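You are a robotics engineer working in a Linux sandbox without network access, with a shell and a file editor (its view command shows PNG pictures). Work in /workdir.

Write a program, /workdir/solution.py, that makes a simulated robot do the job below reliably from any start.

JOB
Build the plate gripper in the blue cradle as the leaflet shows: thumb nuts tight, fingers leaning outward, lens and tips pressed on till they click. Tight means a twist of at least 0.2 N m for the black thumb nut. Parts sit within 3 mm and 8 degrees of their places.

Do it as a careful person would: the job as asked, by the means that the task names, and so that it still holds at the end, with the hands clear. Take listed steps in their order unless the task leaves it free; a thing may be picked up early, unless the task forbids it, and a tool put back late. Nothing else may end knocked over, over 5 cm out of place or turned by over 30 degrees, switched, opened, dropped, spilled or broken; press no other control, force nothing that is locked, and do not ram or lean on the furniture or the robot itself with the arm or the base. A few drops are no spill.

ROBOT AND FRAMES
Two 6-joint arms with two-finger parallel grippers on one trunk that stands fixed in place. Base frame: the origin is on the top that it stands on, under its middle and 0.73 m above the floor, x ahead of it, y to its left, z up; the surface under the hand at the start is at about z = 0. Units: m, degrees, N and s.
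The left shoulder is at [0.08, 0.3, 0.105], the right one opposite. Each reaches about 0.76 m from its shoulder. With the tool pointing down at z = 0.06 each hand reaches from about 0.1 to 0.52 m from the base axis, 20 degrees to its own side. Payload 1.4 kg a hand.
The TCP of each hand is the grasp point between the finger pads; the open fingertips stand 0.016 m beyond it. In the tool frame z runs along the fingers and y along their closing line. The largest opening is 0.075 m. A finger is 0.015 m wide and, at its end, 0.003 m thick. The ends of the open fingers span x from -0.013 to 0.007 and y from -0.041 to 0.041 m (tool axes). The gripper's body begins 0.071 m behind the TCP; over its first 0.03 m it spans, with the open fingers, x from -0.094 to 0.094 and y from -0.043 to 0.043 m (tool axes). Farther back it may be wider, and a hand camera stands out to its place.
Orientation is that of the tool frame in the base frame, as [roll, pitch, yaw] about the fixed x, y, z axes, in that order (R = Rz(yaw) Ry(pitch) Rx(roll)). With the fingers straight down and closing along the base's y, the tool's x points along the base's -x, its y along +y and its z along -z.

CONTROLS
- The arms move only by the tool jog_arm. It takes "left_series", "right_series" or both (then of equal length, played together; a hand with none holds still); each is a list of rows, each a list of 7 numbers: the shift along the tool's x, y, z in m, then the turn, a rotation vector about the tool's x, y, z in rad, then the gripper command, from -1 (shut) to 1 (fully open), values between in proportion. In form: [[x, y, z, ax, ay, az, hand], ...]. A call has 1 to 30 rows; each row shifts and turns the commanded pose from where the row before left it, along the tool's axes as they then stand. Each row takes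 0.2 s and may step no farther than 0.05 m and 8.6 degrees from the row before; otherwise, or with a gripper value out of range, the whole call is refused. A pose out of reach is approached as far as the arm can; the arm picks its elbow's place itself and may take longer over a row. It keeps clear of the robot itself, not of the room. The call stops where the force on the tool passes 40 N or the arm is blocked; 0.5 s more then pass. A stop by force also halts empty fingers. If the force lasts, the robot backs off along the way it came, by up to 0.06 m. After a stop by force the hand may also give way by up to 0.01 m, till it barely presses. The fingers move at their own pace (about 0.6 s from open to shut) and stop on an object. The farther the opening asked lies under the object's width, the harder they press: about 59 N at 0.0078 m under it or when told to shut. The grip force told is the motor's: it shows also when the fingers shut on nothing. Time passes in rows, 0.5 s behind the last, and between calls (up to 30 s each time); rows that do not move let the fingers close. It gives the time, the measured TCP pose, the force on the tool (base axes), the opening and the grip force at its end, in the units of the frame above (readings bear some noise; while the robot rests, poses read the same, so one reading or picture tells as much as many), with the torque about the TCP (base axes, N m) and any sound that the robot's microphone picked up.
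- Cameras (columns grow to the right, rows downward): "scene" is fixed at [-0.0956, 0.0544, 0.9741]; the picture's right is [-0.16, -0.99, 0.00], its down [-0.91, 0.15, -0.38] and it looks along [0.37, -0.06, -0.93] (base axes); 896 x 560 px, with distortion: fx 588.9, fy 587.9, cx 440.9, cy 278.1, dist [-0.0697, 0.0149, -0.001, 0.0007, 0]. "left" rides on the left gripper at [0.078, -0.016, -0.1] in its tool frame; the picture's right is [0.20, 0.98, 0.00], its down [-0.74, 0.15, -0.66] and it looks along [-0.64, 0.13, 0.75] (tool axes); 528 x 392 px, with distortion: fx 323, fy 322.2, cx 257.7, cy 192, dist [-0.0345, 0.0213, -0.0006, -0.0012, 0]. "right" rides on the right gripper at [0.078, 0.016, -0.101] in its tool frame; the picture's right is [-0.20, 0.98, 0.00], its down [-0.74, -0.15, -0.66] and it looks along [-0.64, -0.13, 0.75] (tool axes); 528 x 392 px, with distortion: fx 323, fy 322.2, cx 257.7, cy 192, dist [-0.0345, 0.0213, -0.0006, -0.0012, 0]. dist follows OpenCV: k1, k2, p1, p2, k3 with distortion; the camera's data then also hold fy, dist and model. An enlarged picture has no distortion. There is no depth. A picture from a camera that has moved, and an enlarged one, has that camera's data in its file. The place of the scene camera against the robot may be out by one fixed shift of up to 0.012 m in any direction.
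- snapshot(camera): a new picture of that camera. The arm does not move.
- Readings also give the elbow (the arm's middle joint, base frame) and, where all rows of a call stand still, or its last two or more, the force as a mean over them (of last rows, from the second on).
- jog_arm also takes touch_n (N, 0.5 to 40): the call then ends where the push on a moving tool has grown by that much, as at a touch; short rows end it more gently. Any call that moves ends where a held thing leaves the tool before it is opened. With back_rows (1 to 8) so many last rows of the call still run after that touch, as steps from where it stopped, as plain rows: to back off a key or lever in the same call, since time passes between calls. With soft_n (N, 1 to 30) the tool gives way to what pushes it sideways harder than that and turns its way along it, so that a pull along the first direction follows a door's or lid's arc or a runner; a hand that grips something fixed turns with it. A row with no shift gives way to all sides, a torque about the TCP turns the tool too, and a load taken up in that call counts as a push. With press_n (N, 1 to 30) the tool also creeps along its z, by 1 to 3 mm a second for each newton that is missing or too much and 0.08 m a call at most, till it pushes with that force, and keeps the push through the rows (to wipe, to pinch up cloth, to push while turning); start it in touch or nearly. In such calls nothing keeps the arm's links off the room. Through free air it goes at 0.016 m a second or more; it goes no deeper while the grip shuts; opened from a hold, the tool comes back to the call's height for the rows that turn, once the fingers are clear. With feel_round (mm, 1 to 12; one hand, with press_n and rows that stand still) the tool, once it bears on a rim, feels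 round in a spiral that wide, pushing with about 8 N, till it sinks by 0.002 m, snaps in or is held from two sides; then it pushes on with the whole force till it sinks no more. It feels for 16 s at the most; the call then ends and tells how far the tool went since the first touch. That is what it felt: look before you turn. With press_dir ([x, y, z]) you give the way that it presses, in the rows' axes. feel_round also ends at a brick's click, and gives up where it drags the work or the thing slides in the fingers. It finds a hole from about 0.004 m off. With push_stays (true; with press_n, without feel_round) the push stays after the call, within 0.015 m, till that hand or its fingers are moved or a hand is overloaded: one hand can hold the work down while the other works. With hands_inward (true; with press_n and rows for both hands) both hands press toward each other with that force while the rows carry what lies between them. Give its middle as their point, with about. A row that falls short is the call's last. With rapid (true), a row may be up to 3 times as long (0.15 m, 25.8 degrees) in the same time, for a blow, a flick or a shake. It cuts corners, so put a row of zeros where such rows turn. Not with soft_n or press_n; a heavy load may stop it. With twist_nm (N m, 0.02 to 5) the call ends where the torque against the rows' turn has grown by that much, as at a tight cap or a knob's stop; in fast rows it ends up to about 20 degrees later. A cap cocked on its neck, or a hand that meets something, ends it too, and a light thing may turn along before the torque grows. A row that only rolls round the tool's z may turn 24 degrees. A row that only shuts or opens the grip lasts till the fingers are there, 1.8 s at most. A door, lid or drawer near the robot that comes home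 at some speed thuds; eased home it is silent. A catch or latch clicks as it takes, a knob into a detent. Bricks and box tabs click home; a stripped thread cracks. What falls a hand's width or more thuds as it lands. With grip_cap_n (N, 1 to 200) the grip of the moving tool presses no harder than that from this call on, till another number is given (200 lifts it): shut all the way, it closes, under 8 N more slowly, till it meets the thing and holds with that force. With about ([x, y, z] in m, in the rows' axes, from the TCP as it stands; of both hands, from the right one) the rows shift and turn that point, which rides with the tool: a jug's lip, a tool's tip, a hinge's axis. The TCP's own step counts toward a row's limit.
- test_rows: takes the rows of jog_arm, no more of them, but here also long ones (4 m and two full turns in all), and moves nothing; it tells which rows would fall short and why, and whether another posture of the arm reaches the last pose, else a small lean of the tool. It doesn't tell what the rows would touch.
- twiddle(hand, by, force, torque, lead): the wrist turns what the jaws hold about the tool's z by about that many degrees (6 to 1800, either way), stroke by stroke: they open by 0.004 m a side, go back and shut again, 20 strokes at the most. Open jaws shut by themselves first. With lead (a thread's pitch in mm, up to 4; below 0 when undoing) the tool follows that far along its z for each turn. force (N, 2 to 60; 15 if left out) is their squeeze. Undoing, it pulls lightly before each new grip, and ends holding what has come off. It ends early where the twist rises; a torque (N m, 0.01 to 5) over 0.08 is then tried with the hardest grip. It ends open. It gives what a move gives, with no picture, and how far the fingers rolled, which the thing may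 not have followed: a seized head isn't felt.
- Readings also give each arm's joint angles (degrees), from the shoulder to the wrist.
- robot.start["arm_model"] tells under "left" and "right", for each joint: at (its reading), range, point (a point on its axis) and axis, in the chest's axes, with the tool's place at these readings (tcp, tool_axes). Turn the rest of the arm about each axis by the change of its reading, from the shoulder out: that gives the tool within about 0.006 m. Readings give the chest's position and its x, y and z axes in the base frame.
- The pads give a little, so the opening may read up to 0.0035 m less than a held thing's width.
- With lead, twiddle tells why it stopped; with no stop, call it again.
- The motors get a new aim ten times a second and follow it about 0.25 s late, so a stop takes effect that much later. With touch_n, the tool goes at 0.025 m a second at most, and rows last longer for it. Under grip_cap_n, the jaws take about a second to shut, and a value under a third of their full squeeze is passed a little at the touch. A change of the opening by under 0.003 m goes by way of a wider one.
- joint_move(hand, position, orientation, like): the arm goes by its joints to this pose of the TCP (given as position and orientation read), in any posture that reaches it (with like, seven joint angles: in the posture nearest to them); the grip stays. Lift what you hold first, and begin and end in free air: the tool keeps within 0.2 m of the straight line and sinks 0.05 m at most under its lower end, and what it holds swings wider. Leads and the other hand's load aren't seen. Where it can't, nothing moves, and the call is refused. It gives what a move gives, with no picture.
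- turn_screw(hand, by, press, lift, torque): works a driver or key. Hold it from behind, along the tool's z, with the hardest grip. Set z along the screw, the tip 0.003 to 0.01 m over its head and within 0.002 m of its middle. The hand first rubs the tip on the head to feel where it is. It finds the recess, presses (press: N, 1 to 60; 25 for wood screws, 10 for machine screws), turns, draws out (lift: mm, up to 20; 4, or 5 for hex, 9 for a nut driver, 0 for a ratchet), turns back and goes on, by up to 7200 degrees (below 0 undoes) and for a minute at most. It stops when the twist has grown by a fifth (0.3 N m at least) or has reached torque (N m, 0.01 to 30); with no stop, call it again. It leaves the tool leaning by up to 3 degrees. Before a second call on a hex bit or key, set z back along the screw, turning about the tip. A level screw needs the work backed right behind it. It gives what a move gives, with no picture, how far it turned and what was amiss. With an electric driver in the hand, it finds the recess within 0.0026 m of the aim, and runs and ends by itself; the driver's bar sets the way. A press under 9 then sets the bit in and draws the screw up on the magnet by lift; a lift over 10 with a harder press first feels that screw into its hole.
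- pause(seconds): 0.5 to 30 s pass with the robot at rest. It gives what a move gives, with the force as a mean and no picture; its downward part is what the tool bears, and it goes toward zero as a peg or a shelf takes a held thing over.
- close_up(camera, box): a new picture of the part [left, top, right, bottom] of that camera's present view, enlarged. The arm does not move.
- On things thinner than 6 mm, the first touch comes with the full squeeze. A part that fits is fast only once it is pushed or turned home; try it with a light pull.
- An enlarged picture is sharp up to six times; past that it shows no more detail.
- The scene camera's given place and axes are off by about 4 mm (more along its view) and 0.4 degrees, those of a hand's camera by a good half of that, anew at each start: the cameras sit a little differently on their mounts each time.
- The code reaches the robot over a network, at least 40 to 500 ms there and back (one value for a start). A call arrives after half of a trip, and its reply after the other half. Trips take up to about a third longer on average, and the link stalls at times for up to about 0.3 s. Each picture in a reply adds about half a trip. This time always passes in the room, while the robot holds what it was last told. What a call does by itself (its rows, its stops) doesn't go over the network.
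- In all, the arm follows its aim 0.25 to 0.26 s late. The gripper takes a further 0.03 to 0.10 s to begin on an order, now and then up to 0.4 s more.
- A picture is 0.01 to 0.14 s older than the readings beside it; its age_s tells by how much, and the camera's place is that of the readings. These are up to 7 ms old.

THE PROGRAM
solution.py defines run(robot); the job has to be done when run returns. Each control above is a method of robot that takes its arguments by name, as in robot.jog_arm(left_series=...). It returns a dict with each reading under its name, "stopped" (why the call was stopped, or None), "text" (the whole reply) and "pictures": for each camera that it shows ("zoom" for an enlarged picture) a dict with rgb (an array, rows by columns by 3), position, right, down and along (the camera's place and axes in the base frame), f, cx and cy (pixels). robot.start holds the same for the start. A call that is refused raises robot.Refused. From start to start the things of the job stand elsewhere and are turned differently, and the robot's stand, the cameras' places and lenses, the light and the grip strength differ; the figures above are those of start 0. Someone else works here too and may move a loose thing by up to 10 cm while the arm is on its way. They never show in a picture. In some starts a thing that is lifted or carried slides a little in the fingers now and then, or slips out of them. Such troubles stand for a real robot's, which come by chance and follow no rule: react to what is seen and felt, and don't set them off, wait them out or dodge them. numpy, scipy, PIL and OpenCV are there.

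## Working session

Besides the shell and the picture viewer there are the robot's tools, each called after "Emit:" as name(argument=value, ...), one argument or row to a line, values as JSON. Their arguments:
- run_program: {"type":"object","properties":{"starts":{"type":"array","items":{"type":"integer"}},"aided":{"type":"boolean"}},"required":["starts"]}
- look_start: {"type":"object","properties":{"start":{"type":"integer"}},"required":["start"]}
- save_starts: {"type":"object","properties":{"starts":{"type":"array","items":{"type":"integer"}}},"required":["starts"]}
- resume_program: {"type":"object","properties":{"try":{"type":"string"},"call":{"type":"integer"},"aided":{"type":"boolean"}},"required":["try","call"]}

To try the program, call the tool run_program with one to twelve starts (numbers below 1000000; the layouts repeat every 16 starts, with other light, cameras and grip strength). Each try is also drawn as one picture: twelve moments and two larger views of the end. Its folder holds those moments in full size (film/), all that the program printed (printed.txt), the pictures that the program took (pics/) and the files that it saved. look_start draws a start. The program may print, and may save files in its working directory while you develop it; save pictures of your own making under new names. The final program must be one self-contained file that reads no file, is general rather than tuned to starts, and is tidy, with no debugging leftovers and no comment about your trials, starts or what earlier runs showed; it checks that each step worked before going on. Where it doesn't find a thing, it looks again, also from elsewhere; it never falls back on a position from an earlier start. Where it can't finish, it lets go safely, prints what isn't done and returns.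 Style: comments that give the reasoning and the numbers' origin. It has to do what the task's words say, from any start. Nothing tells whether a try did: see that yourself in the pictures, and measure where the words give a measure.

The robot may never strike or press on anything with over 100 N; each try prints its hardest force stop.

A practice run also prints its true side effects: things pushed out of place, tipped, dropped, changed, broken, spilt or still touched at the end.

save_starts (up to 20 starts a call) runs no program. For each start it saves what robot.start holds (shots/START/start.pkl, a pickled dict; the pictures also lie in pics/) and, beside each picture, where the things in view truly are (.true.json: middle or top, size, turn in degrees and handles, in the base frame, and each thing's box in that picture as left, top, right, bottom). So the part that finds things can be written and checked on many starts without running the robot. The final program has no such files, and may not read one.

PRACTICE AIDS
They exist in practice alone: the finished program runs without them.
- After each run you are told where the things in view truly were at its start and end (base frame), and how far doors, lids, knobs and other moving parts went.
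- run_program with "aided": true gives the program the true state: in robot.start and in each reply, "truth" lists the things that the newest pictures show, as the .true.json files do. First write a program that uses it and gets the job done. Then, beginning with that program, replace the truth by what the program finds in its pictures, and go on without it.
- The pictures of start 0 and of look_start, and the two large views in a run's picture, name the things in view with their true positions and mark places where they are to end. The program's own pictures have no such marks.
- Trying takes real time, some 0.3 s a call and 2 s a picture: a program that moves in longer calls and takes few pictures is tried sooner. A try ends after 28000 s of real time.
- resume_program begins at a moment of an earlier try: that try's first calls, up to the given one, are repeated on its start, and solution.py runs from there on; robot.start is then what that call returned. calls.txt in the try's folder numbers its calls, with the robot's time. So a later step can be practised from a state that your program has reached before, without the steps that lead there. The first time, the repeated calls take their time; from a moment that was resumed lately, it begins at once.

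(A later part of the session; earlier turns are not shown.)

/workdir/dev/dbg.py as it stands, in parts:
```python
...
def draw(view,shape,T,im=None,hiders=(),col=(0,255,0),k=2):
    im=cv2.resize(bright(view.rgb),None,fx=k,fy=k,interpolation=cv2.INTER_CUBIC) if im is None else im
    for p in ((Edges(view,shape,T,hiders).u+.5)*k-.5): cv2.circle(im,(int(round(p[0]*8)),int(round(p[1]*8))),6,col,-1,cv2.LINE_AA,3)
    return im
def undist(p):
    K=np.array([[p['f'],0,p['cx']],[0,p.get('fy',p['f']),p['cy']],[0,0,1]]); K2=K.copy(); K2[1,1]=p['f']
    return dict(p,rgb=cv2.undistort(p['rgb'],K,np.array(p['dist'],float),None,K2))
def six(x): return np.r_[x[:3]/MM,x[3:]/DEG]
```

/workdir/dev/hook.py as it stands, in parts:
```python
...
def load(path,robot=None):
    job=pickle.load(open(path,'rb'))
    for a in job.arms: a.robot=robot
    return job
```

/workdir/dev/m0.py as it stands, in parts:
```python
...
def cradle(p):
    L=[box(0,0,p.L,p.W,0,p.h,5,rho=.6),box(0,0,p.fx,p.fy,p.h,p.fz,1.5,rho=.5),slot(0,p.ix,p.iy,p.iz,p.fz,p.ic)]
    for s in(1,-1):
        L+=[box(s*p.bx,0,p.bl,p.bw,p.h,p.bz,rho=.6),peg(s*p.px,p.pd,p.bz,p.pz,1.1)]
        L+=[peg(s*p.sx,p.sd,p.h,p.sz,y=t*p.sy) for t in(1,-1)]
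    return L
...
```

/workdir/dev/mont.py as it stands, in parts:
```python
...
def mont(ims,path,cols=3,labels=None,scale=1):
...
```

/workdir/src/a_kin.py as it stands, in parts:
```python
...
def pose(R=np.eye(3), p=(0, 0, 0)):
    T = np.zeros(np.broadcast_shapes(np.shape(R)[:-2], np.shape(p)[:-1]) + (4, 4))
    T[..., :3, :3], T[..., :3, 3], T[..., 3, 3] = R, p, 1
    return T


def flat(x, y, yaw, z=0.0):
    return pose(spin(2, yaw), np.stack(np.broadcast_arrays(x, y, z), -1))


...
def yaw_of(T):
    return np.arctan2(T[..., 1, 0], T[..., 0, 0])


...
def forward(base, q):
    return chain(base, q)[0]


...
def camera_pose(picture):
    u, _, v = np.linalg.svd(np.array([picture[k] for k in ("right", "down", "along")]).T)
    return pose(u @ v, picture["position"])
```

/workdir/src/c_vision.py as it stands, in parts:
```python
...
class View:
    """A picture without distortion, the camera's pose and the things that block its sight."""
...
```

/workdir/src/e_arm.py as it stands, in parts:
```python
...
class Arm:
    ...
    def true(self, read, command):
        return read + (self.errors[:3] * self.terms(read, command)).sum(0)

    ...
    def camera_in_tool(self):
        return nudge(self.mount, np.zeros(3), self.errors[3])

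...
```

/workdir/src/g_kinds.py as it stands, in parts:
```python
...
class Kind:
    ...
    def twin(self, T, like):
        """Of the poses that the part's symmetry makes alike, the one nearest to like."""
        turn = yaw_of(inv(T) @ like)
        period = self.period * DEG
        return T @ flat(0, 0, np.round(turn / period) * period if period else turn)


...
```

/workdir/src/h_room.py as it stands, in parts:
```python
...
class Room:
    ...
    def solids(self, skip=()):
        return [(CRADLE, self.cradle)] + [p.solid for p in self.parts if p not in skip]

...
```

```bash
cd /workdir; cat src/g_kinds.py src/h_room.py
```

```text
from f_table import *  # build: skip


# ----------------------------------------------------------------------------
# What the leaflet says about each kind of part, and how to hold it
# ----------------------------------------------------------------------------

DOWN = np.diag([-1.0, 1.0, -1.0])
TIP_Z = 14.5 * MM  # the fingertips meet the table with the TCP this high
ALONG, ACROSS, ANY = (0, 180), (90, 270), tuple(range(0, 360, 15))
TILTS = (-12, 0, 8, 16, 24, 32, 40, 48)


class Grasp:
    """A pose of the tool in a part's frame. Grasps of one family differ only by the part's symmetry."""

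    def __init__(self, G, width, cost, family, fits):
        self.G, self.width, self.cost, self.family, self.fits = G, width, cost, family, fits


class Kind:
    """grips: (x of the middle, height of the fingertips, width, headings, cost, fit for mounting), in mm.

    A heading is the direction from the hand's camera to the fingers; they close
    across it and may tilt about their closing line. seats: (x, z, yaw) in the
    frame of the part below. entry: how far over its seat the part first touches.
    """

    def __init__(self, name, title, colour, period, grips, below, seats, entry, blocks=None):
        self.name, self.title, self.colour, self.shape = name, title, colour, SHAPES[name]
        self.period, self.below, self.entry = period, below, entry * MM
        self.seats = [flat(x * MM, 0, yaw * DEG, z * MM) for x, z, yaw in seats]
        self.blocks = blocks_of(self.shape.lofts if blocks is None else blocks)
        self.height = self.shape.corners[:, 2].max()
        self.grasps = []
        for i, (x, z, width, headings, cost, fits) in enumerate(grips):
            for heading, tilt in itertools.product(headings, TILTS):
                s, c = np.sin(tilt * DEG), np.cos(tilt * DEG)
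                R = spin(2, heading * DEG) @ spin(1, -tilt * DEG) @ DOWN
                pad = np.array([(5 * s - 1) * MM, 0, TIP_Z - 4 * MM])  # on the part's axis
                low = 4 * MM * c + max((6.7 * MM - pad[0]) * s, (-6 * MM - pad[0]) * s)  # down to the lowest corner
                G = pose(R, np.array([x * MM, 0, z * MM + low]) - R @ pad)
                family = (i, tilt, heading % period if period else 0)
                self.grasps.append(Grasp(G, width * MM, cost + ((tilt - 6) / 22) ** 2, family, fits))

    def twin(self, T, like):
        """Of the poses that the part's symmetry makes alike, the one nearest to like."""
        turn = yaw_of(inv(T) @ like)
        period = self.period * DEG
        return T @ flat(0, 0, np.round(turn / period) * period if period else turn)


def blocks_of(lofts):
    """A box or an upright cylinder round each solid loft: middle, half sizes and corner radius."""
    blocks = []
    for sections, sign, _ in lofts:
        points = np.concatenate(sections) * MM
        half = np.ptp(points, axis=0) / 2
        if sign > 0:
            blocks.append([*(points.min(0) + half), *half, half[0] if len(sections[0]) in (16, 32) else 0])
    return np.array(blocks)


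HOUSING_BLOCKS = (
    [box(0, 180, 52, 0, 8)] + [box(0, 132, 8.2, 8, 17, y=21.9 * s) for s in BOTH]
    + [box(0, 132, 4.1, 17, 24.4, y=24 * s) for s in BOTH] + [box(78 * s, 24, 52, 8, 24.4) for s in BOTH]
    + [peg(78 * s, 5.6, 24.4, 40.2) for s in BOTH])

KINDS = {kind.name: kind for kind in (  # in the leaflet's order
    Kind("motor", "drive motor", "plain", 180,
         [(0, 19, 28, ALONG, 0, True), (0, 19, 44, ACROSS, .2, True)], "cradle", [(0, 8, 0)], 14),
    Kind("housing", "housing", "plain", 180,
         [(x, 8, 52, ALONG, abs(x) / 20, x == 0) for x in (0, 30, -30)], "cradle", [(0, 42, 0)], 8),
    Kind("disc", "crank disc", "gold", 180, [(0, 1.8, 32, ANY, 0, True)], "motor", [(0, 42, 0)], 8.2),
    Kind("slider", "jaw slider", "red", 360,
         [(9, 9.5, 16, ALONG, 0, True), (9, 9.5, 14, ACROSS, .1, True)],
         "housing", [(23.5, 17, 0), (-23.5, 17, 180)], 7.4),
    Kind("cover", "cover", "plain", 180, [(0, 8.5, 22, ANY, 0, True)], "housing", [(0, 24.4, 0)], 26.6),
    Kind("nut", "thumb nut", "black", 0, [(0, 5, 24.6, ANY, 0, True)], "housing", [(78, 30.4, 0), (-78, 30.4, 0)], 9.8),
    Kind("lens", "lamp lens", "green", 0, [(0, 2.5, 22, ANY, 0, True)], "cover", [(0, 20, 0)], 7.2),
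    Kind("finger", "finger", "plain", 360,
         [(0, 5, 24, ALONG, 0, True), (7, 25, 13.9, ALONG, .8, True), (14, 54.5, 7.9, ANY, 2, False)],
         "slider", [(9, 22, 0)], 12),
    Kind("tip", "finger tip", "orange", 0, [(0, 2.5, 17, ANY, 0, True)], "finger", [(14, 52.6, 0)], 11.3),
)}
KINDS["housing"].blocks = blocks_of(HOUSING_BLOCKS)
CRADLE_BLOCKS = blocks_of(CRADLE.lofts[:7])
NEEDED = {"motor": 1, "housing": 1, "disc": 1, "slider": 2, "cover": 1, "nut": 2, "lens": 1, "finger": 2, "tip": 2}
from g_kinds import *  # build: skip


# ----------------------------------------------------------------------------
# What stands where, and ways for the arms between it all
# ----------------------------------------------------------------------------

class Part:
    def __init__(self, kind, T, score=1.0):
        self.kind, self.T, self.score = kind, T, score
        self.seat = None  # (part below, index of the seat) once it is mounted

    @property
    def solid(self):
        return self.kind.shape, self.T


@functools.lru_cache(64)
def hand_points(width):
    """Points on both faces of the jaws, as x, y, z and radius in the tool frame."""
    z, x0, x1, y0, y1 = np.array(JAW).T
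    points = []
    for level in (TIP_Z / MM, 10, 5, 0, -6, -14, -24, -34, -44, -54, -64):
        low, high, inner, outer = (np.interp(level, z, v) for v in (x0, x1, y0, y1))
        for x in np.linspace(low, high, int((high - low) / (5 if level > -15 else 11)) + 2):
            points += [(x, s * (width / MM / 2 + y), level, 0) for s in BOTH for y in (inner, outer)]
    return np.array(points) * MM


# Balls round the gripper's body (tool frame, mm), and round the robot's camera pole (base frame, m).
BODY = np.array([(x, y, -86, 21) for x in (-78, -44, -8) for y in (-28, 0, 28)]
                + [(-44, 0, -120, 38), (-44, 0, -150, 38), (20, 0, -110, 12), (50, 0, -108, 12)]) * MM
POLE = np.array([(.02, 0, .02, .065), (.02, 0, .075, .05)]
                + [(.02 - .3 * t, 0, .075 + t, .04) for t in np.arange(.04, .5, .04)])


def arm_balls(arm, Q):
    """Balls round the gripper's body, the camera and the links (the last seven) for each posture."""
    T, P, axes = chain(arm.base, Q)
    local = np.r_[BODY, [[.081, arm.mount[1, 3], -.103, .02]]]
    links = [P[:, 4] - .035 * axes[:, 4], P[:, 3]] + [P[:, 3] + t * (P[:, 2] - P[:, 3]) for t in (.25, .5, .75, 1)]
    links += [P[:, 2] + t * (P[:, 1] - P[:, 2]) for t in (.25, .5, .75, 1)] + [P[:, 0] + .04 * EZ]
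    radii = np.r_[local[:, 3], .048, .042, .04, .04, .045, .05, .045, .04, .04, .045, .045]
    return np.concatenate([move(T, local[:, :3]), np.stack(links, 1)], 1), radii, len(local)


def block_distance(points, block, T):
    p = np.abs(move(inv(T).astype(np.float32), points) - block[:3].astype(np.float32))
    x, y, z = p[..., 0] - (block[3] - block[6]), p[..., 1] - (block[4] - block[6]), p[..., 2] - block[5]
    side = np.hypot(np.maximum(x, 0), np.maximum(y, 0)) + np.minimum(np.maximum(x, y), 0) - block[6]
    return np.hypot(np.maximum(side, 0), np.maximum(z, 0)) + np.minimum(np.maximum(side, z), 0)


def stance(arm, azimuth):
    """The drawn-in posture for looking over the table; the azimuth counts outward, in degrees."""
    return np.array([arm.side * azimuth, -15, 108, 84, 0, 0]) * DEG + arm.errors[0]


class Room:
    def __init__(self, arms):
        self.arms, self.parts = arms, []
        self.cradle = self.leaflet = None
        self.outline = None  # the table's edges as rows (nx, ny, d); walls stand behind some of them
        self.floor = 0.0  # raised while the parts' places are not known

    def solids(self, skip=()):
        return [(CRADLE, self.cradle)] + [p.solid for p in self.parts if p not in skip]

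    def clearance(self, arm, Q, width, held=None, skip=(), also=()):
        """The least distance, for each posture, of arm and held part from all else.

        held: (kind, pose in the tool); also: further (blocks, pose) pairs to keep clear of.
        """
        Q = np.reshape(Q, (-1, 6))
        result, ok = np.full(len(Q), -1.0), ~np.isnan(Q).any(1)
        if not ok.any():
            return result
        balls, radii, n = arm_balls(arm, Q[ok])
        local = hand_points(round(width, 3))[:, :3]
        if held:
            local = np.r_[local, move(held[1], held[0].shape.P[::max(1, len(held[0].shape.P) // 200)])]
        fine = move(forward(arm.base, Q[ok]), local).astype(np.float32)
        X = np.concatenate([fine, balls[:, :-5].astype(np.float32)], 1)
        r = np.r_[np.zeros(len(local)), radii[:-5]].astype(np.float32)
        least = (X[..., 2] - r).min(1) - self.floor
        things = [(CRADLE_BLOCKS, self.cradle)] + [(p.kind.blocks, p.T) for p in self.parts if p not in skip]
        low, high = (X - r[:, None]).min(1) - .03, (X + r[:, None]).max(1) + .03
        for blocks, T in things + list(also):
            for block, middle in zip(blocks, move(T, blocks[:, :3])):
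                size = np.abs(T[:3, :3]) @ block[3:6]
                i = np.flatnonzero(((middle + size > low) & (middle - size < high)).all(1))
                if len(i):
                    least[i] = np.minimum(least[i], (block_distance(X[i], block, T) - r).min(1))
        # The leaflet, the walls and the robot itself are known less well, and get extra room.
        X, r = np.concatenate([fine[:, ::3], balls[:, :-5]], 1), np.r_[np.zeros(len(local[::3])), radii[:-5]]
        lean = np.arctan2(BOARD[1], BOARD[2])
        board = np.array([.1, 0, .16, .1, BOARD[0] / 2 + .008, .175, 0])
        least = np.minimum(least, (block_distance(X, board, self.leaflet @ pose(spin(1, lean))) - r).min(1) - .008)
        inside = -(X[..., :2] @ self.outline[:, :2].T + self.outline[:, 2]).max(-1) - r
        home = .2 - np.linalg.norm(X[..., :2] - arm.base[:2], axis=-1) - r
        least = np.minimum(least, np.maximum(inside, home).min(1))
        other = next(a for a in self.arms if a is not arm)
        centres, sizes, _ = arm_balls(other, other.q[None])
        others = np.r_[POLE, np.c_[centres[0], sizes + .015], [[*move(other.tool, [-.03, 0, -.035]), .075]]]
        for ball in others:
            least = np.minimum(least, (np.linalg.norm(X - ball[:3], axis=-1) - r).min(1) - ball[3])
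        own = len(r) - len(radii[:-5]) + n  # the hand against its own upper arm and base
        for k in range(-5, 0):
            apart = np.linalg.norm(X[:, :own] - balls[:, k, None], axis=-1) - r[:own] - radii[k]
            least = np.minimum(least, apart.min(1))
        result[ok] = least
        return result

    def reach(self, arm, T):
        """Joint angles for each pose, the tool leant away from the shoulder as little as it must be."""
        T = np.reshape(T, (-1, 4, 4))
        d = T[:, :3, 3] - arm.base
        H = spin(2, np.arctan2(d[:, 1], d[:, 0]))[:, None]
        R = H @ spin(1, -np.arange(0, 50, 2) * DEG) @ np.swapaxes(H, -1, -2) @ T[:, None, :3, :3]
        Q = arm.solve(pose(R, T[:, None, :3, 3]), 2.5 * DEG)
        return Q[np.arange(len(Q)), np.isnan(Q).any(-1).argmin(1)]

    def rise(self, arm, q, height):
        """Postures from q straight up, drawing in a little where the arm is stretched."""
        T = forward(arm.base, q)
        steps = np.linspace(0, height, int(height / .012) + 2)[1:, None]
        for inward in (0, .4, .8):
            Q = self.reach(arm, shifted(T, steps * (EZ + inward * unit((arm.base - T[:3, 3]) * [1, 1, 0]))))
            if not np.isnan(Q).any():
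                return [q] + list(Q) * bool(height)
        return None

    def route(self, arm, goal, width, held=None, skip=()):
        """A way to the goal: up, across by the joints, and down; as low as leaves 15 mm of room."""
        start, best = arm.q, (-1, None)
        z0, z1 = forward(arm.base, np.array([start, goal]))[:, 2, 3]
        ends = self.clearance(arm, [start, goal], width, held, skip)
        vias = [[], [.5], [0, 1]]
        for via, level in itertools.product(vias, (None, 0, .02, .045, .07, .1, .135, .17)):
            if level is None:
                up, down = [start], [goal]
            else:
                top = max(z0, z1, level + min(z0, z1)) + .2 * level
                up, down = self.rise(arm, start, top - z0), self.rise(arm, goal, top - z1)
            if up is None or down is None:
                continue
            stops = [up[-1]]
            for t in via:
                q = up[-1] + t * (down[-1] - up[-1])
                stops.append(np.r_[q[0], np.array([-12, 92, 78, 0]) * DEG, q[5]])
            across = [q for a, b in zip(stops, stops[1:] + down[-1:]) for q in between(arm, a, b, bool(held))]
            path = up[1:] + up[-1:] * (len(up) > 1) + across + down[::-1] * (len(down) > 1)
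            # Near its ends the way need only be as free as they are; the need grows with the distance from them.
            p = forward(arm.base, np.array([start] + path))[:, :3, 3]
            swung = np.abs(np.diff([start] + path, axis=0)).max(1) * .05
            gone = np.cumsum(np.maximum(np.linalg.norm(np.diff(p, axis=0)[:, :2], axis=1), swung))
            need = np.minimum(.015, np.minimum(min(ends[0], .003) - .001 + .3 * gone,
                                               min(ends[1], .003) - .001 + .3 * (gone[-1] - gone)))
            spare = (self.clearance(arm, path, width, held, skip) - need).min()
            if spare >= 0:
                return path
            best = max(best, (spare, path), key=lambda b: b[0])
        if best[0] < -.009:
            raise Trouble("no free way for the %s arm" % arm.hand)
        return best[1]

    def viewpoints(self, arm, target, distances, width, held=None):
        """Free postures whose camera has the target in the open part of its picture, beyond the fingers."""
        d = target - arm.base
        grid = np.array(list(itertools.product(range(-105, 106, 15), range(0, 46, 9), (-18, 0, 18), distances)))
        roll, lean, swing = grid[:, :3].T * DEG
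        R = spin(2, np.arctan2(d[1], d[0])) @ spin(1, -lean) @ spin(0, swing) @ spin(2, roll) @ DOWN
        seen = arm.mount[:3, 3] + grid[:, 3:] * unit(np.array([-.38, .08 * arm.side, .92]))
        Q = arm.solve(pose(R, target - (R @ seen[..., None])[..., 0]), 5 * DEG)
        Q = Q[~np.isnan(Q).any(1)]
        return Q[self.clearance(arm, Q, width, held) > .02]


def between(arm, a, b, gently=False):
    """Postures from a to b by the joints, one a row, starting and ending slowly."""
    p = forward(arm.base, np.linspace(a, b, 9))[:, :3, 3]
    length = np.linalg.norm(np.diff(p, axis=0), axis=1).max() * 8
    turn = np.linalg.norm(rotvec(forward(arm.base, a)[:3, :3].T @ forward(arm.base, b)[:3, :3]))
    rows = max(length / (.024 if gently else .032), max(turn, np.abs(b - a).max()) / (6.3 * DEG))
    speed = np.minimum(np.minimum(np.arange(1, rows + 3), np.arange(1, rows + 3)[::-1]) / 2.5, 1)
    return list(a + np.cumsum(speed)[:, None] / speed.sum() * (b - a))
```

```bash
cd /workdir; cat src/i_survey.py; cat dev/hook.py dev/dbg.py dev/mont.py; sed -n 1,25p dev/s0.py; ls runs; ls runs/011_start0; cat runs/011_start0/printed.txt
```

```text
from h_room import *  # build: skip


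# ----------------------------------------------------------------------------
# Getting to know the table: the cradle, the arms' errors, the leaflet, the parts
# ----------------------------------------------------------------------------

SWEEP = (-105, -70, -35, 0, 35)  # the hand hides 36 degrees of a picture that is 78 wide
FOUND = .42  # true fits score 0.5 to 0.8, fits on other things under 0.4
ON_TABLE = loose(15, 1.5, .7, 15)


def blobs(mask, least):
    """The connected patches of a mask, largest first."""
    n, label, stats, _ = cv2.connectedComponentsWithStats(mask.astype(np.uint8))
    return [label == i for i in 1 + np.argsort(-stats[1:, 4]) if stats[i, 4] >= least]


def middle_of(patch):
    return np.argwhere(patch).mean(0)[::-1]


def turned(kind, spot):
    """Upright poses at a spot, in steps of yaw that move the part's ends by some 7 mm."""
    step = 5 if kind.shape.radius > .06 else 15
    poses = flat(0, 0, np.arange(0, kind.period or 1, step) * DEG)
    return shifted(poses, spot * [1, 1, 0] - (poses[:, :3, :3] @ kind.shape.centre) * [1, 1, 0])


def coloured(view, kind, T, hiders=()):
    """The share of the part's pixels that have its colour."""
    masks = colours(view)
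    inside = view.mask([(kind.shape, T)], -1) & masks["free"] & ~view.mask(hiders)
    return masks[kind.colour][inside].mean() if inside.any() else 0.0


class Surveyor(Room):
    def __init__(self, robot):
        super().__init__([Arm(robot, hand) for hand in BASES])
        self.sightings, self.views = [], []

    def travel(self, arm, goal, held=None, skip=()):
        if not arm.synced:
            arm.sync()
        if np.abs(goal - arm.q).max() > 1.5 * DEG:
            width = arm.width if held else max(arm.width, arm.aim)
            arm.follow(between(arm, arm.q, goal) if self.leaflet is None else self.route(arm, goal, width, held, skip))

    def park(self, arm):
        self.travel(arm, stance(arm, SWEEP[-1]))

    def find_mount(self, arm):
        """Where the camera really sits on the hand, from its picture of the open fingers."""
        view = arm.look(move(arm.tool, hand_points(FULL_OPENING)[:60, :3]))
        view.place(arm.told_mount, [])
        shape = jaws(round(arm.width, 4))
        shift, _ = slide(view, shape, np.eye(4), 45)
        start = pose(p=view.camera[:3, :2] @ shift * .125 / view.f)  # the fingers are 0.125 m from the lens
        T, score, _ = fit([view], shape, start, loose(2.5, 2.5, .25, .25), (8, 5, 3, 2, 1.3, .9), anchor=np.eye(4))
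        if score > .33:  # half of the fingers' edges are black on black
            arm.mount = inv(T) @ arm.told_mount
        return score > .33

    def sight_cradle(self, view):
        """Look for the blue cradle in a wide view, and measure it in a close-up."""
        for patch in blobs(colours(view)["blue"], 900)[:2]:
            spot = view.ground(middle_of(patch), .015)
            poses = flat(spot[0], spot[1], np.arange(0, 180, 5) * DEG)
            T, score, _ = search(view, CRADLE, poses, .07, loose(30, 20, 4, 10))
            if score > FOUND and Edges(view, CRADLE, T).seen > .5 and abs(T[2, 3]) < .05:
                return self.measure_cradle(view.arm, T, loose(5, 5, 1, 1))
        return False

    def measure_cradle(self, arm, guess, prior):
        view = arm.look(move(guess, CRADLE.corners))
        T, score, H = search(view, CRADLE, [guess], .025, prior)
        if score < FOUND:
            return False
        if self.cradle is None:
            self.cradle = flat(T[0, 3], T[1, 3], yaw_of(T))
        if abs(wrap(yaw_of(T) - yaw_of(self.cradle))) > np.pi / 2:
            T = T @ flat(0, 0, np.pi)
        self.learn(view, T, H)
        return True

    def learn(self, view, cradle, information):
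        self.sightings.append(Sighting(view, cradle, information))
        before, self.cradle = self.cradle, calibrate(self.arms, self.sightings, self.cradle)
        for part in self.parts:
            if part.seat:
                part.T = self.cradle @ inv(before) @ part.T

    def map_table(self):
        table, pale = (ground_map([view.renew() for view in self.views], colour) for colour in ("table", "pale"))
        self.leaflet, match = find_leaflet(table, pale)
        if match < .35:
            raise Trouble("the leaflet, which the arms must keep clear of, is not to be seen")
        bare = cv2.morphologyEx((table > pale / 2).astype(np.uint8), cv2.MORPH_OPEN, np.ones((4, 4)))
        cells = GRID[blobs(cv2.dilate(bare, np.ones((3, 3))), 1)[0]]
        cells = cells[move(inv(self.leaflet), cells)[:, 0] < BOARD[1] + .02]  # the leaflet stands by the wall
        self.outline = ConvexHull(cv2.approxPolyDP(
            cv2.convexHull(cells[:, :2].astype(np.float32)), CELL, True)[:, 0]).equations

    def calibrate_arm(self, arm, count=7):
        """See the cradle from postures that differ as much as possible."""
        Q = self.viewpoints(arm, move(self.cradle, CRADLE.centre), (.2, .26, .33, .42), 0)
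        chosen = [arm.q]
        for _ in range(count if len(Q) else 0):
            apart = np.linalg.norm((Q[:, None] - chosen) * [2, 1.5, 1, 1, 1.5, .5], axis=2).min(1)
            chosen.append(Q[apart.argmax()])
        for q in sorted(chosen[1:], key=lambda q: q[5]):
            try:
                self.travel(arm, q)
            except Trouble:
                continue
            self.measure_cradle(arm, self.cradle, loose(10, 10, 2, 2))
        self.park(arm)

    def survey(self):
        for arm in self.arms:
            self.travel(arm, stance(arm, -20))
            mounted = self.find_mount(arm)
            for azimuth in SWEEP:
                arm.aim = 0.0 if mounted else FULL_OPENING
                self.travel(arm, stance(arm, azimuth))
                if not mounted:
                    mounted = self.find_mount(arm)
                    arm.grip(0.0)
                self.views.append(arm.look())
                self.sight_cradle(self.views[-1])
        if self.cradle is None:
            raise Trouble("the blue cradle is not to be seen")
        self.map_table()
        self.floor = max(kind.height for kind in KINDS.values()) + .005
        for arm in self.arms:
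            self.calibrate_arm(arm)
        self.floor = 0.0
        self.map_table()
        self.find_parts(self.views)

    def on_table(self, points):
        """Which points lie over the part of the table where things can stand."""
        u = move(inv(self.leaflet), points)
        ok = (points[..., :2] @ self.outline[:, :2].T + self.outline[:, 2]).max(-1) < -.01
        ok &= (u[..., 0] < -.004) | (np.abs(u[..., 1]) > BOARD[0] / 2 + .006)
        for foot in [POLE[0, :2]] + [base[:2] for base in BASES.values()]:
            ok &= np.linalg.norm(points[..., :2] - foot, axis=-1) > .06
        return ok

    def strangers(self, view, colour):
        """Patches of a colour on the table that no known thing accounts for: (size in m, pixel, whole)."""
        masks = colours(view)
        ground = view.ground(np.dstack(np.meshgrid(*map(np.arange, view.rgb.shape[1::-1]))))
        if "room" not in view.cache:
            view.cache["room"] = self.on_table(ground) & (np.linalg.norm(ground - view.eye, axis=2) < .85)
            for ball in np.r_[POLE, [[*base[:2], z, .05] for base in BASES.values() for z in (.02, .08, .14)]]:
                ray = unit(ground - view.eye)
                view.cache["room"] &= np.linalg.norm(np.cross(ball[:3] - view.eye, ray), axis=2) > ball[3]
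        mask = masks[colour] & view.cache["room"] & ~view.mask(self.solids(), 5 if colour == "plain" else 3)
        if colour == "plain":
            mask = cv2.morphologyEx(mask.astype(np.uint8), cv2.MORPH_CLOSE, np.ones((3, 3)))
        mask = cv2.morphologyEx(mask.astype(np.uint8), cv2.MORPH_OPEN, np.ones((5, 5) if colour == "plain" else (3, 3)))
        border = cv2.dilate(np.pad(~masks["free"][2:-2, 2:-2], 2, constant_values=True).astype(np.uint8), np.ones((5, 5)))
        found = []
        for patch in blobs(mask, 25)[:12]:
            u = middle_of(patch)
            scale = np.linalg.norm(view.ground(u) - view.eye) / view.f
            found.append((np.sqrt(patch.sum()) * scale, u, not border[patch].any()))
        return found

    def identify(self, view, kinds, pixel, reach):
        """The kind that fits best at a pixel: (score, part)."""
        best = (0.0, None)
        for kind in kinds:
            poses = turned(kind, view.ground(pixel, kind.shape.centre[2]))
            T, score, _ = search(view, kind.shape, poses, reach * kind.shape.radius + .004, ON_TABLE)
            if coloured(view, kind, T) > .4 and Edges(view, kind.shape, T).seen > .45 and self.is_free(kind, T):
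                best = max(best, (score, Part(kind, T, score)), key=lambda b: b[0])
        return best

    def is_free(self, kind, T, skip=(), room=-.003):
        """Whether a part could stand there without sticking in another."""
        points = move(T, kind.shape.P[::4])
        things = [(CRADLE_BLOCKS, self.cradle)] + [(p.kind.blocks, p.T) for p in self.parts if p not in skip]
        return self.on_table(move(T, kind.shape.centre)) and all(
            block_distance(points, block, U).min() > room for blocks, U in things for block in blocks
            if np.linalg.norm(U[:2, 3] - T[:2, 3]) < .25)

    def missing(self, name):
        return NEEDED[name] - sum(p.kind.name == name for p in self.parts)

    def find_parts(self, views):
        """Add the parts that the views show and that are not known yet; the easiest to tell come first."""
        groups = (["slider"], ["disc"], ["lens"], ["tip"], ["housing", "cover"], ["motor"], ["nut"], ["finger"])
        for names in groups:
            tried = set()
            while any(self.missing(name) > 0 for name in names):
                kinds = [KINDS[name] for name in names if self.missing(name) > 0]
                low, high = PATCH_SIZES[names[0]]
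                candidates = [(not whole, np.linalg.norm(view.ground(u) - view.eye), i, tuple(u.round()))
                              for i, view in enumerate(views) for size, u, whole in self.strangers(view, kinds[0].colour)
                              if low < size / MM < high]
                results = []
                for cut, _, i, u in sorted(c for c in candidates if c[2:] not in tried):
                    results.append(self.identify(views[i], kinds, np.array(u), .9 if cut else .6))
                    if results[-1][0] < FOUND:
                        tried.add((i, u))
                    elif results[-1][0] > FOUND + .13 and not cut:
                        break
                score, part = max(results + [(0, None)], key=lambda r: r[0])
                if score < FOUND:
                    break
                self.parts.append(part)


# The root of the area that a part covers in a picture, in mm at its distance.
PATCH_SIZES = {"slider": (14, 70), "disc": (12, 45), "lens": (9, 35), "tip": (8, 30), "housing": (35, 220),
               "motor": (25, 90), "nut": (12, 40), "finger": (12, 75)}
"""development only: logs calls, saves and loads states"""
import pickle,time,os,json,sys,copy
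import numpy as np
class Proxy:
    def __init__(s,robot): s._r=robot; s.start=robot.start; s.Refused=robot.Refused; s.n=0; s.log=[]; s.t=0
    def __getattr__(s,k):
        if k.startswith('_'): raise AttributeError(k)
        f=getattr(s._r,k)
        def g(**a):
            r=f(**a); s.n+=1; s.t=r.get('time_s',s.t)
            return r
        return g
    def __getstate__(s): return {}
def save(job,name):
    for v in job.views: v.cache={}
    with open(name,'wb') as f: pickle.dump(job,f)
def load(path,robot=None):
    job=pickle.load(open(path,'rb'))
    for a in job.arms: a.robot=robot
    return job
import sys; sys.path.insert(0,'/workdir/src'); sys.path.insert(0,'/workdir/dev')
from c_vision import *
import pickle,json,time
from mont import mont
np.set_printoptions(precision=2,suppress=True,linewidth=200)
def bright(rgb,g=.7): return (255*(rgb/255.)**g).astype(np.uint8)
def draw(view,shape,T,im=None,hiders=(),col=(0,255,0),k=2):
    im=cv2.resize(bright(view.rgb),None,fx=k,fy=k,interpolation=cv2.INTER_CUBIC) if im is None else im
    for p in ((Edges(view,shape,T,hiders).u+.5)*k-.5): cv2.circle(im,(int(round(p[0]*8)),int(round(p[1]*8))),6,col,-1,cv2.LINE_AA,3)
    return im
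def undist(p):
    K=np.array([[p['f'],0,p['cx']],[0,p.get('fy',p['f']),p['cy']],[0,0,1]]); K2=K.copy(); K2[1,1]=p['f']
    return dict(p,rgb=cv2.undistort(p['rgb'],K,np.array(p['dist'],float),None,K2))
def six(x): return np.r_[x[:3]/MM,x[3:]/DEG]
import sys,numpy as np,cv2
def mont(ims,path,cols=3,labels=None,scale=1):
    ims=[cv2.resize(i,None,fx=scale,fy=scale,interpolation=cv2.INTER_AREA if scale<1 else cv2.INTER_CUBIC) if scale!=1 else i for i in ims]
    h=max(i.shape[0] for i in ims); w=max(i.shape[1] for i in ims); rows=(len(ims)+cols-1)//cols
    M=np.zeros((rows*h,cols*w,3),np.uint8)
    for k,i in enumerate(ims):
        y,x=k//cols*h,k%cols*w; M[y:y+i.shape[0],x:x+i.shape[1]]=i
        if labels: cv2.putText(M,str(labels[k]),(x+4,y+16),0,.5,(255,255,0),1,cv2.LINE_AA)
    cv2.imwrite(path,M[...,::-1])
from dbg import *
from e_arm import *
import glob,re
class R: pass
def truth(s):
    out={}
    for c in('scene','left','right'):
        for t in json.load(open(f'../shots/{s}/pics/000_{c}.true.json'))['things']: out[t['name'],tuple(t['centre'])]=t
    return list(out.values())
NAMES={'drive motor':'motor','gripper housing':'housing','crank disc':'disc','gripper cover':'cover','jaw slider':'slider','gripper finger':'finger','lamp lens':'lens','black thumb nut':'nut','finger tip':'tip'}
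def tposes(s): return [(NAMES[t['name']],flat(*t['centre'][:2],t['yaw']*DEG)@pose(p=[-.004*(t['name']=='gripper finger'),0,0])) for t in truth(s) if t['name'] in NAMES]
def load(s):
    log,dyn,S=pickle.load(open(glob.glob(f'../runs/0{"09" if s==0 else "10"}_start{s}/log.pkl')[0],'rb')); r=R(); r.start=S
    A={h:Arm(r,h) for h in BASES}; V=[]
    for l in log[:10]:
        a=A[l['h']]; a.reply=l['read']; a.command=l['cmd']; V.append(HandView(a,l['pic']))
    for h,a in A.items():
        T,sc,H=fit([View(dict(rgb=v.rgb,f=v.f,cx=v.c[0],cy=v.c[1]),a.told_mount) for v in V if v.arm is a],jaws(0.),np.eye(4),loose(2,2,.25,.25),(12,8,5,3,2,1.3,.9))
        a.mount=inv(T)@a.told_mount
    sights=[];W=None
    for v in V:
        v.renew(); L=np.log(v.rgb+10.); blue=((L[...,2]-L[...,0])>.35)&~v.mask(v.hiders,3)
        n,lab,st,ce=cv2.connectedComponentsWithStats(blue.astype(np.uint8))
        if n<2: continue
        i=1+st[1:,4].argmax()
002_start0
003_start0
004_start0
005_start0
006_start1
007_start0
008_start0
008_start11
008_start13
008_start3
008_start4
008_start8
009_start0
010_start11
010_start13
010_start3
010_start4
010_start6
010_start8
011_start0
calls.txt
film
film.png
pics
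printed.txt
solution.py
survey.pkl
calls 63 sim 141.3 real 183 cpu 30 sightings 19 parts 12
```

View /workdir/start0/pics/000_scene.png

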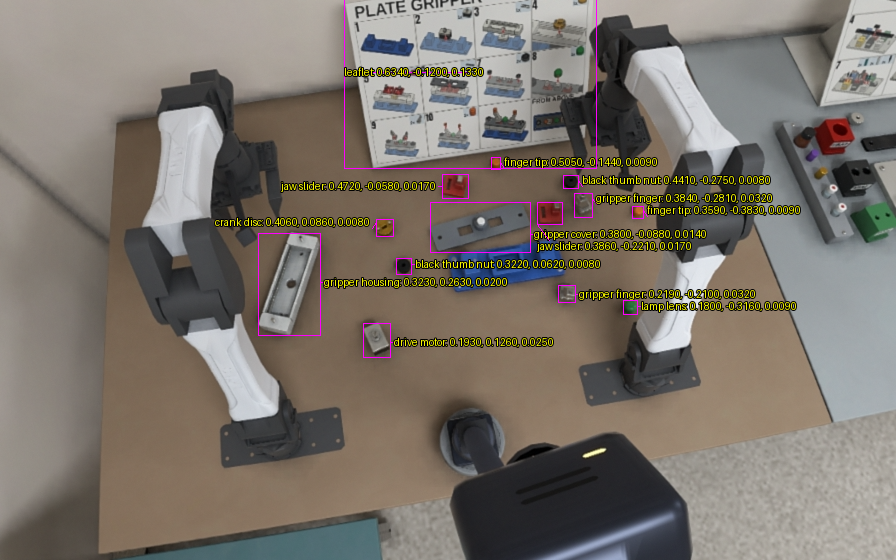

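```bash
cd /workdir/dev; cat > t0.py <<'E'
from dbg import *
from i_survey import *
import hook,json
NAMES={'drive motor':'motor','gripper housing':'housing','crank disc':'disc','gripper cover':'cover','jaw slider':'slider','gripper finger':'finger','lamp lens':'lens','black thumb nut':'nut','finger tip':'tip'}
def truth(s):
    out={}
    for c in('scene','left','right'):
        for t in json.load(open(f'/workdir/shots/{s%16}/pics/000_{c}.true.json'))['things']: out[t['name'],tuple(t['centre'])]=t
    return list(out.values())
def tposes(s): return [(NAMES[t['name']],flat(*t['centre'][:2],t['yaw']*DEG)@pose(p=[-.004*(t['name']=='gripper finger'),0,0])) for t in truth(s) if t['name'] in NAMES]
def compare(job,s):
    used=[]
    for n,T in tposes(s):
        c=[p for p in job.parts if p.kind.name==n and np.linalg.norm(p.T[:2,3]-T[:2,3])<.03]
        if not c: print('  MISSING',n,T[:2,3]); continue
        p=c[0]; used.append(p); print('  %-8s'%n,six(gap(p.kind.twin(T,p.T),p.T)).round(1),round(p.score,2))
    for p in job.parts:
        if p not in used: print('  EXTRA',p.kind.name,p.T[:3,3],round(p.score,2))
if __name__=='__main__':
    job=hook.load(sys.argv[1]); s=int(sys.argv[2]); compare(job,s)
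    print(job.cradle[:2,3],yaw_of(job.cradle)/DEG,job.leaflet[:2,3],yaw_of(job.leaflet)/DEG)
    for a in job.arms: print(a.errors[:3]/DEG,six(a.errors[3]),six(gap(a.told_mount,a.mount)))
    ims=[]
    for v in job.views:
        im=None
        for sh,T in job.solids(): im=draw(v,sh,T,im,k=1)
        ims.append(im)
    mont(ims,'/workdir/pics/m0.png',4,scale=.75)
E
python t0.py ../runs/011_start0/survey.pkl 0; ls ../shots; cat ../runs/011_start0/calls.txt | head -70
```

```text
  motor    [11.1  0.9 -1.3 -0.4 -0.2  1.2] 0.72
  housing  [ 7.1  5.8 -0.5  0.5  0.3  1.3] 0.67
  disc     [11.8  7.5 -1.9  0.2  0.3  1.3] 0.58
  cover    [13.8  7.2 -0.8  0.1  0.3  1.1] 0.68
  slider   [15.2  6.6 -0.6 -0.1 -0.1  0.7] 0.69
  finger   [19.7  5.1 -0.4 -0.5 -0.3  0.4] 0.53
  slider   [18.   5.   0.5  0.3 -0.1  1.5] 0.6
  finger   [20.2  2.4 -1.4 -0.  -1.1  1.3] 0.55
  MISSING lens [ 0.18 -0.32]
  nut      [ 9.9  6.   0.5 -0.1 -0.2 -0. ] 0.65
  tip      [27.4  5.7 -0.5  0.1  0.3 -0. ] 0.57
  nut      [20.5  6.5  0.1  0.2 -0.   0. ] 0.49
  tip      [18.8  8.4 -0.  -0.1  0.2  0. ] 0.52
[ 0.31 -0.12] 91.26743280593558 [ 0.55 -0.11] 4.0
[[ 1.26 -0.55  0.01 -1.91  0.19 -1.65]
 [ 0.12 -0.02  0.04  0.06  0.09  0.09]
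 [ 0.    1.17  0.36  0.38 -0.45  0.  ]] [-0.32  0.25  1.02 -0.01  0.1  -0.09] [-0.42 -1.64 -1.89  0.02 -0.05  0.2 ]
[[ 1.61 -0.85  0.28 -5.26  0.63 -0.2 ]
 [ 0.19  0.01  0.02  0.04  0.02  0.07]
 [ 0.    0.73  0.12 -0.71 -1.76 -0.  ]] [-1.29 -0.78  1.14  0.04 -0.1   0.14] [ 3.38  0.09 -4.45  0.1  -0.18  0.02]
0
1
10
11
12
13
14
15
2
3
4
5
6
7
8
9
1 0.9 s joint_move
2 4.3 s jog_arm
3 4.6 s close_up
4 9.5 s jog_arm
5 9.7 s close_up
6 10.7 s close_up
7 14.0 s jog_arm
8 14.3 s close_up
9 17.5 s jog_arm
10 17.8 s close_up
11 18.8 s close_up
12 22.1 s jog_arm
13 22.4 s close_up
14 25.7 s jog_arm
15 26.0 s close_up
16 27.2 s joint_move
17 30.4 s jog_arm
18 30.8 s close_up
19 35.6 s jog_arm
20 35.9 s close_up
21 39.6 s jog_arm
22 39.8 s close_up
23 40.9 s close_up
24 44.1 s jog_arm
25 44.4 s close_up
26 45.5 s close_up
27 48.8 s jog_arm
28 49.1 s close_up
29 50.1 s close_up
30 53.3 s jog_arm
31 53.6 s close_up
32 60.7 s jog_arm
33 61.0 s close_up
34 64.7 s jog_arm
35 65.0 s close_up
36 68.7 s jog_arm
37 69.0 s close_up
38 72.7 s jog_arm
39 72.9 s close_up
40 79.5 s jog_arm
41 79.9 s close_up
42 85.0 s jog_arm
43 85.2 s close_up
44 89.2 s jog_arm
45 89.5 s close_up
46 96.6 s jog_arm
47 97.6 s jog_arm
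48 104.6 s jog_arm
49 104.8 s close_up
50 108.1 s jog_arm
51 108.4 s close_up
52 112.8 s jog_arm
53 113.0 s close_up
54 117.3 s jog_arm
55 117.6 s close_up
56 124.9 s jog_arm
57 127.2 s jog_arm
58 127.5 s close_up
59 131.2 s jog_arm
60 131.5 s close_up
61 135.3 s jog_arm
62 135.5 s close_up
63 141.3 s jog_arm
```

View /workdir/pics/m0.png

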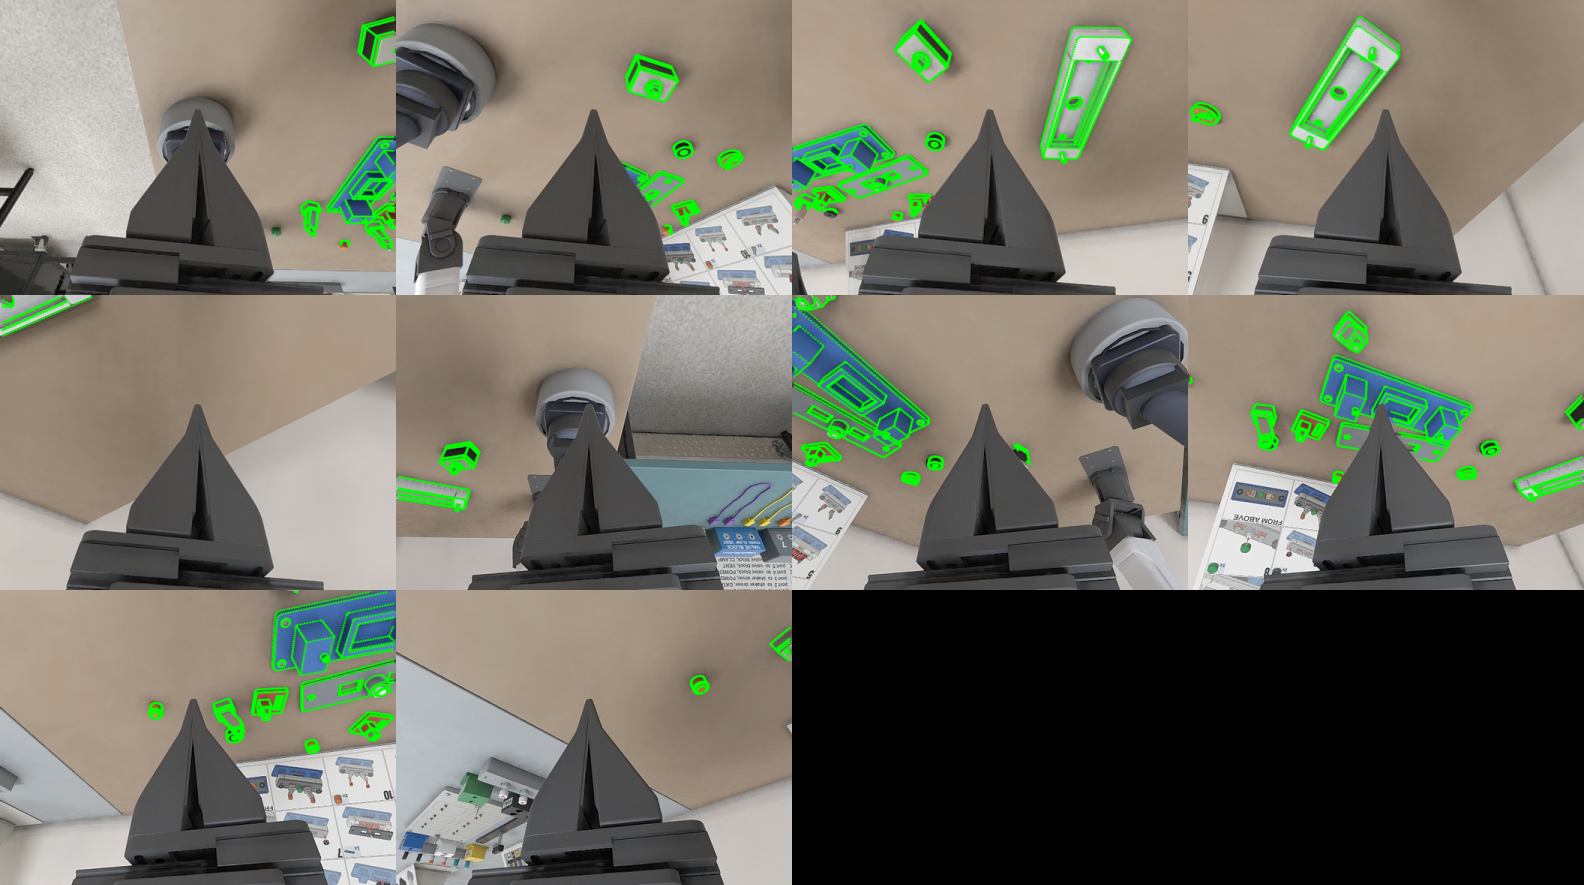

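```bash
cd /workdir/dev; cat > t1.py <<'E'
from t0 import *
job=hook.load(sys.argv[1]); s=int(sys.argv[2])
A=[];B=[];N=[]
for n,T in tposes(s):
    c=[p for p in job.parts if p.kind.name==n and np.linalg.norm(p.T[:2,3]-T[:2,3])<.04]
    if c: A.append(T[:2,3]);B.append(c[0].T[:2,3]);N.append(n)
A=np.array(A);B=np.array(B); a=A-A.mean(0); b=B-B.mean(0)
za=a[:,0]+1j*a[:,1]; zb=b[:,0]+1j*b[:,1]; k=(za.conj()@zb)/(za.conj()@za)
print('scale',abs(k),'turn',np.angle(k)/DEG,'shift',(B.mean(0)-A.mean(0))/MM)
for n,r in zip(N,zb-k*za): print(n,round(r.real/MM,1),round(r.imag/MM,1))
for sg in job.sightings:
    q=sg.read+(sg.arm.errors[:3]*sg.terms).sum(0); T=forward(sg.arm.base,q)@sg.arm.camera_in_tool@sg.seen
    print(sg.arm.hand,(sg.read/DEG).round(0),six(gap(job.cradle,T)))
E
python t1.py ../runs/011_start0/survey.pkl 0; python -c "
import pickle;S=pickle.load(open('/workdir/shots/0/start.pkl','rb'));print(S['arm_model']['left'])"
```

```text
scale 1.0024500702790895 turn 1.5202041959641888 shift [16.13  5.59]
motor 1.2 -0.5
housing 0.5 0.6
disc 0.4 0.4
cover -2.2 1.2
slider -0.2 -1.8
finger -1.5 -0.6
slider -1.5 -0.9
finger 1.2 0.9
nut -2.0 1.3
tip 3.6 0.9
nut -0.6 -0.7
tip 1.0 -0.8
left [-105.  -15.  109.   84.    0.   -0.] [ 0.25 -0.39 -0.09 -0.05 -0.09 -0.05]
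left [-35. -15. 108.  84.  -0.  -1.] [-0.15  0.59 -0.9   0.09  0.21  0.09]
right [ 70. -14. 107.  84.   0.   0.] [ 1.61 -0.32 -0.28  0.06  0.02 -0.14]
right [ 35. -15. 108.  84.   0.   0.] [ 0.3  -0.29 -0.39 -0.12 -0.1  -0.04]
right [ -1. -15. 108.  84.   0.  -0.] [ 0.38 -0.49 -0.12 -0.23  0.07 -0.07]
left [ -61.  -21.  125.   33.    0. -103.] [-1.29 -0.37  0.34 -0.02 -0.18 -0.1 ]
left [-80.  12.  80.  69. -26. -93.] [ 0.28 -0.6   0.4  -0.13 -0.16 -0.08]
left [-44.  28.  70.  72.  22. -87.] [ 0.42  0.26  0.24 -0.15  0.26 -0.04]
left [-31. -21. 112.  58.  37. -63.] [-0.06 -0.04 -0.3  -0.16  0.11 -0.08]
left [-100.  -23.  121.   58.  -42.    9.] [-0.47 -0.87  0.55 -0.16 -0.15 -0.07]
left [-64.   7.  99.  49.  -2. 103.] [ 0.4   0.3  -0.08  0.    0.24  0.07]
left [-15. -14. 116.  59.  44. 105.] [-0.34  0.4  -0.26 -0.11  0.26 -0.01]
right [   8.  -34.  136.   59.  -32. -100.] [-0.95 -0.57  0.24  0.04  0.03  0.22]
right [ 42. -31. 130.  60.   3. -98.] [ 1.17 -1.38  0.12 -0.15 -0.13 -0.09]
right [ 40.  16.  90.  79.  -1. -40.] [-0.21  0.33  0.04  0.1  -0.16 -0.06]
right [ 98. -34. 135.  83.  46. -21.] [-1.76  0.54 -2.77 -0.01  0.72  0.14]
right [-22. -34. 131.  78. -47.  30.] [-0.37  0.09  0.67  0.09  0.01  0.03]
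right [  7.  -5. 111.  73. -25.  75.] [-0.58  0.39  0.68 -0.01  0.23  0.04]
right [ 55. -22. 123.  65.  25. 110.] [ 0.12  0.61  0.28  0.02 -0.1   0.04]
{'at': [0.69, 24.78, 0.0, 74.69, 80.78, 89.32, 0.77], 'range': [[-148.0, 173.0], [-88.0, 118.0], [0.0, 0.0], [2.0, 175.0], [-88.0, 88.0], [2.0, 178.0], [-118.0, 118.0]], 'point': [[0.06, 0.3, -0.0409], [0.08, 0.2997, 0.0], [0.08, 0.2997, 0.0], [0.1906, 0.2984, 0.2397], [0.4421, 0.2954, 0.2586], [0.4813, 0.2949, 0.1844], [0.4417, 0.295, 0.1493]], 'axis': [[0.0, 0.0, -1.0], [0.012, 0.9999, 0.0], [0.0, 0.0, 0.0], [0.012, 0.9999, 0.0], [0.012, 0.9999, 0.0], [0.9999, -0.012, -0.0043], [0.0044, 0.0119, 0.9999]], 'slides': [False, False, False, False, False, False, False], 'tcp': [0.3971, 0.2934, 0.0185], 'tool_axes': [[-1.0, -0.0015, 0.0044], [-0.0015, 0.9999, -0.0119], [-0.0044, -0.0119, -0.9999]]}
```

```bash
cd /workdir/dev; cat > t2.py <<'E'
from t0 import *
S=pickle.load(open('/workdir/shots/0/start.pkl','rb'))
p=undist(S['pictures']['scene']); v=View(p,camera_pose(p))
im=None
for n,T in tposes(0): im=draw(v,SHAPES[n],T,im,k=3)
for b in BASES.values():
    for d in ([0,0,0],[.036,.1,0],[.036,-.1,0],[-.036,.1,0],[-.036,-.1,0]):
        u=(v.px(b+d)+.5)*3; cv2.circle(im,tuple(int(x) for x in u),3,(255,0,0),-1)
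cv2.imwrite('/workdir/pics/m0.png',im[400:1500,550:2250,::-1])
E
python t2.py; ls ../runs/011_start0/film ../runs/011_start0/pics | head -30
```

```text
../runs/011_start0/film:
00_0s.png
01_10s.png
02_26s.png
03_36s.png
04_49s.png
05_61s.png
06_80s.png
07_85s.png
08_105s.png
09_113s.png
10_135s.png
11_141s.png

../runs/011_start0/pics:
000_left.json
000_left.png
000_right.json
000_right.png
000_scene.json
000_scene.png
003_zoom.json
003_zoom.png
006_zoom.json
006_zoom.png
007_zoom.json
007_zoom.png
009_zoom.json
009_zoom.png
012_zoom.json
```

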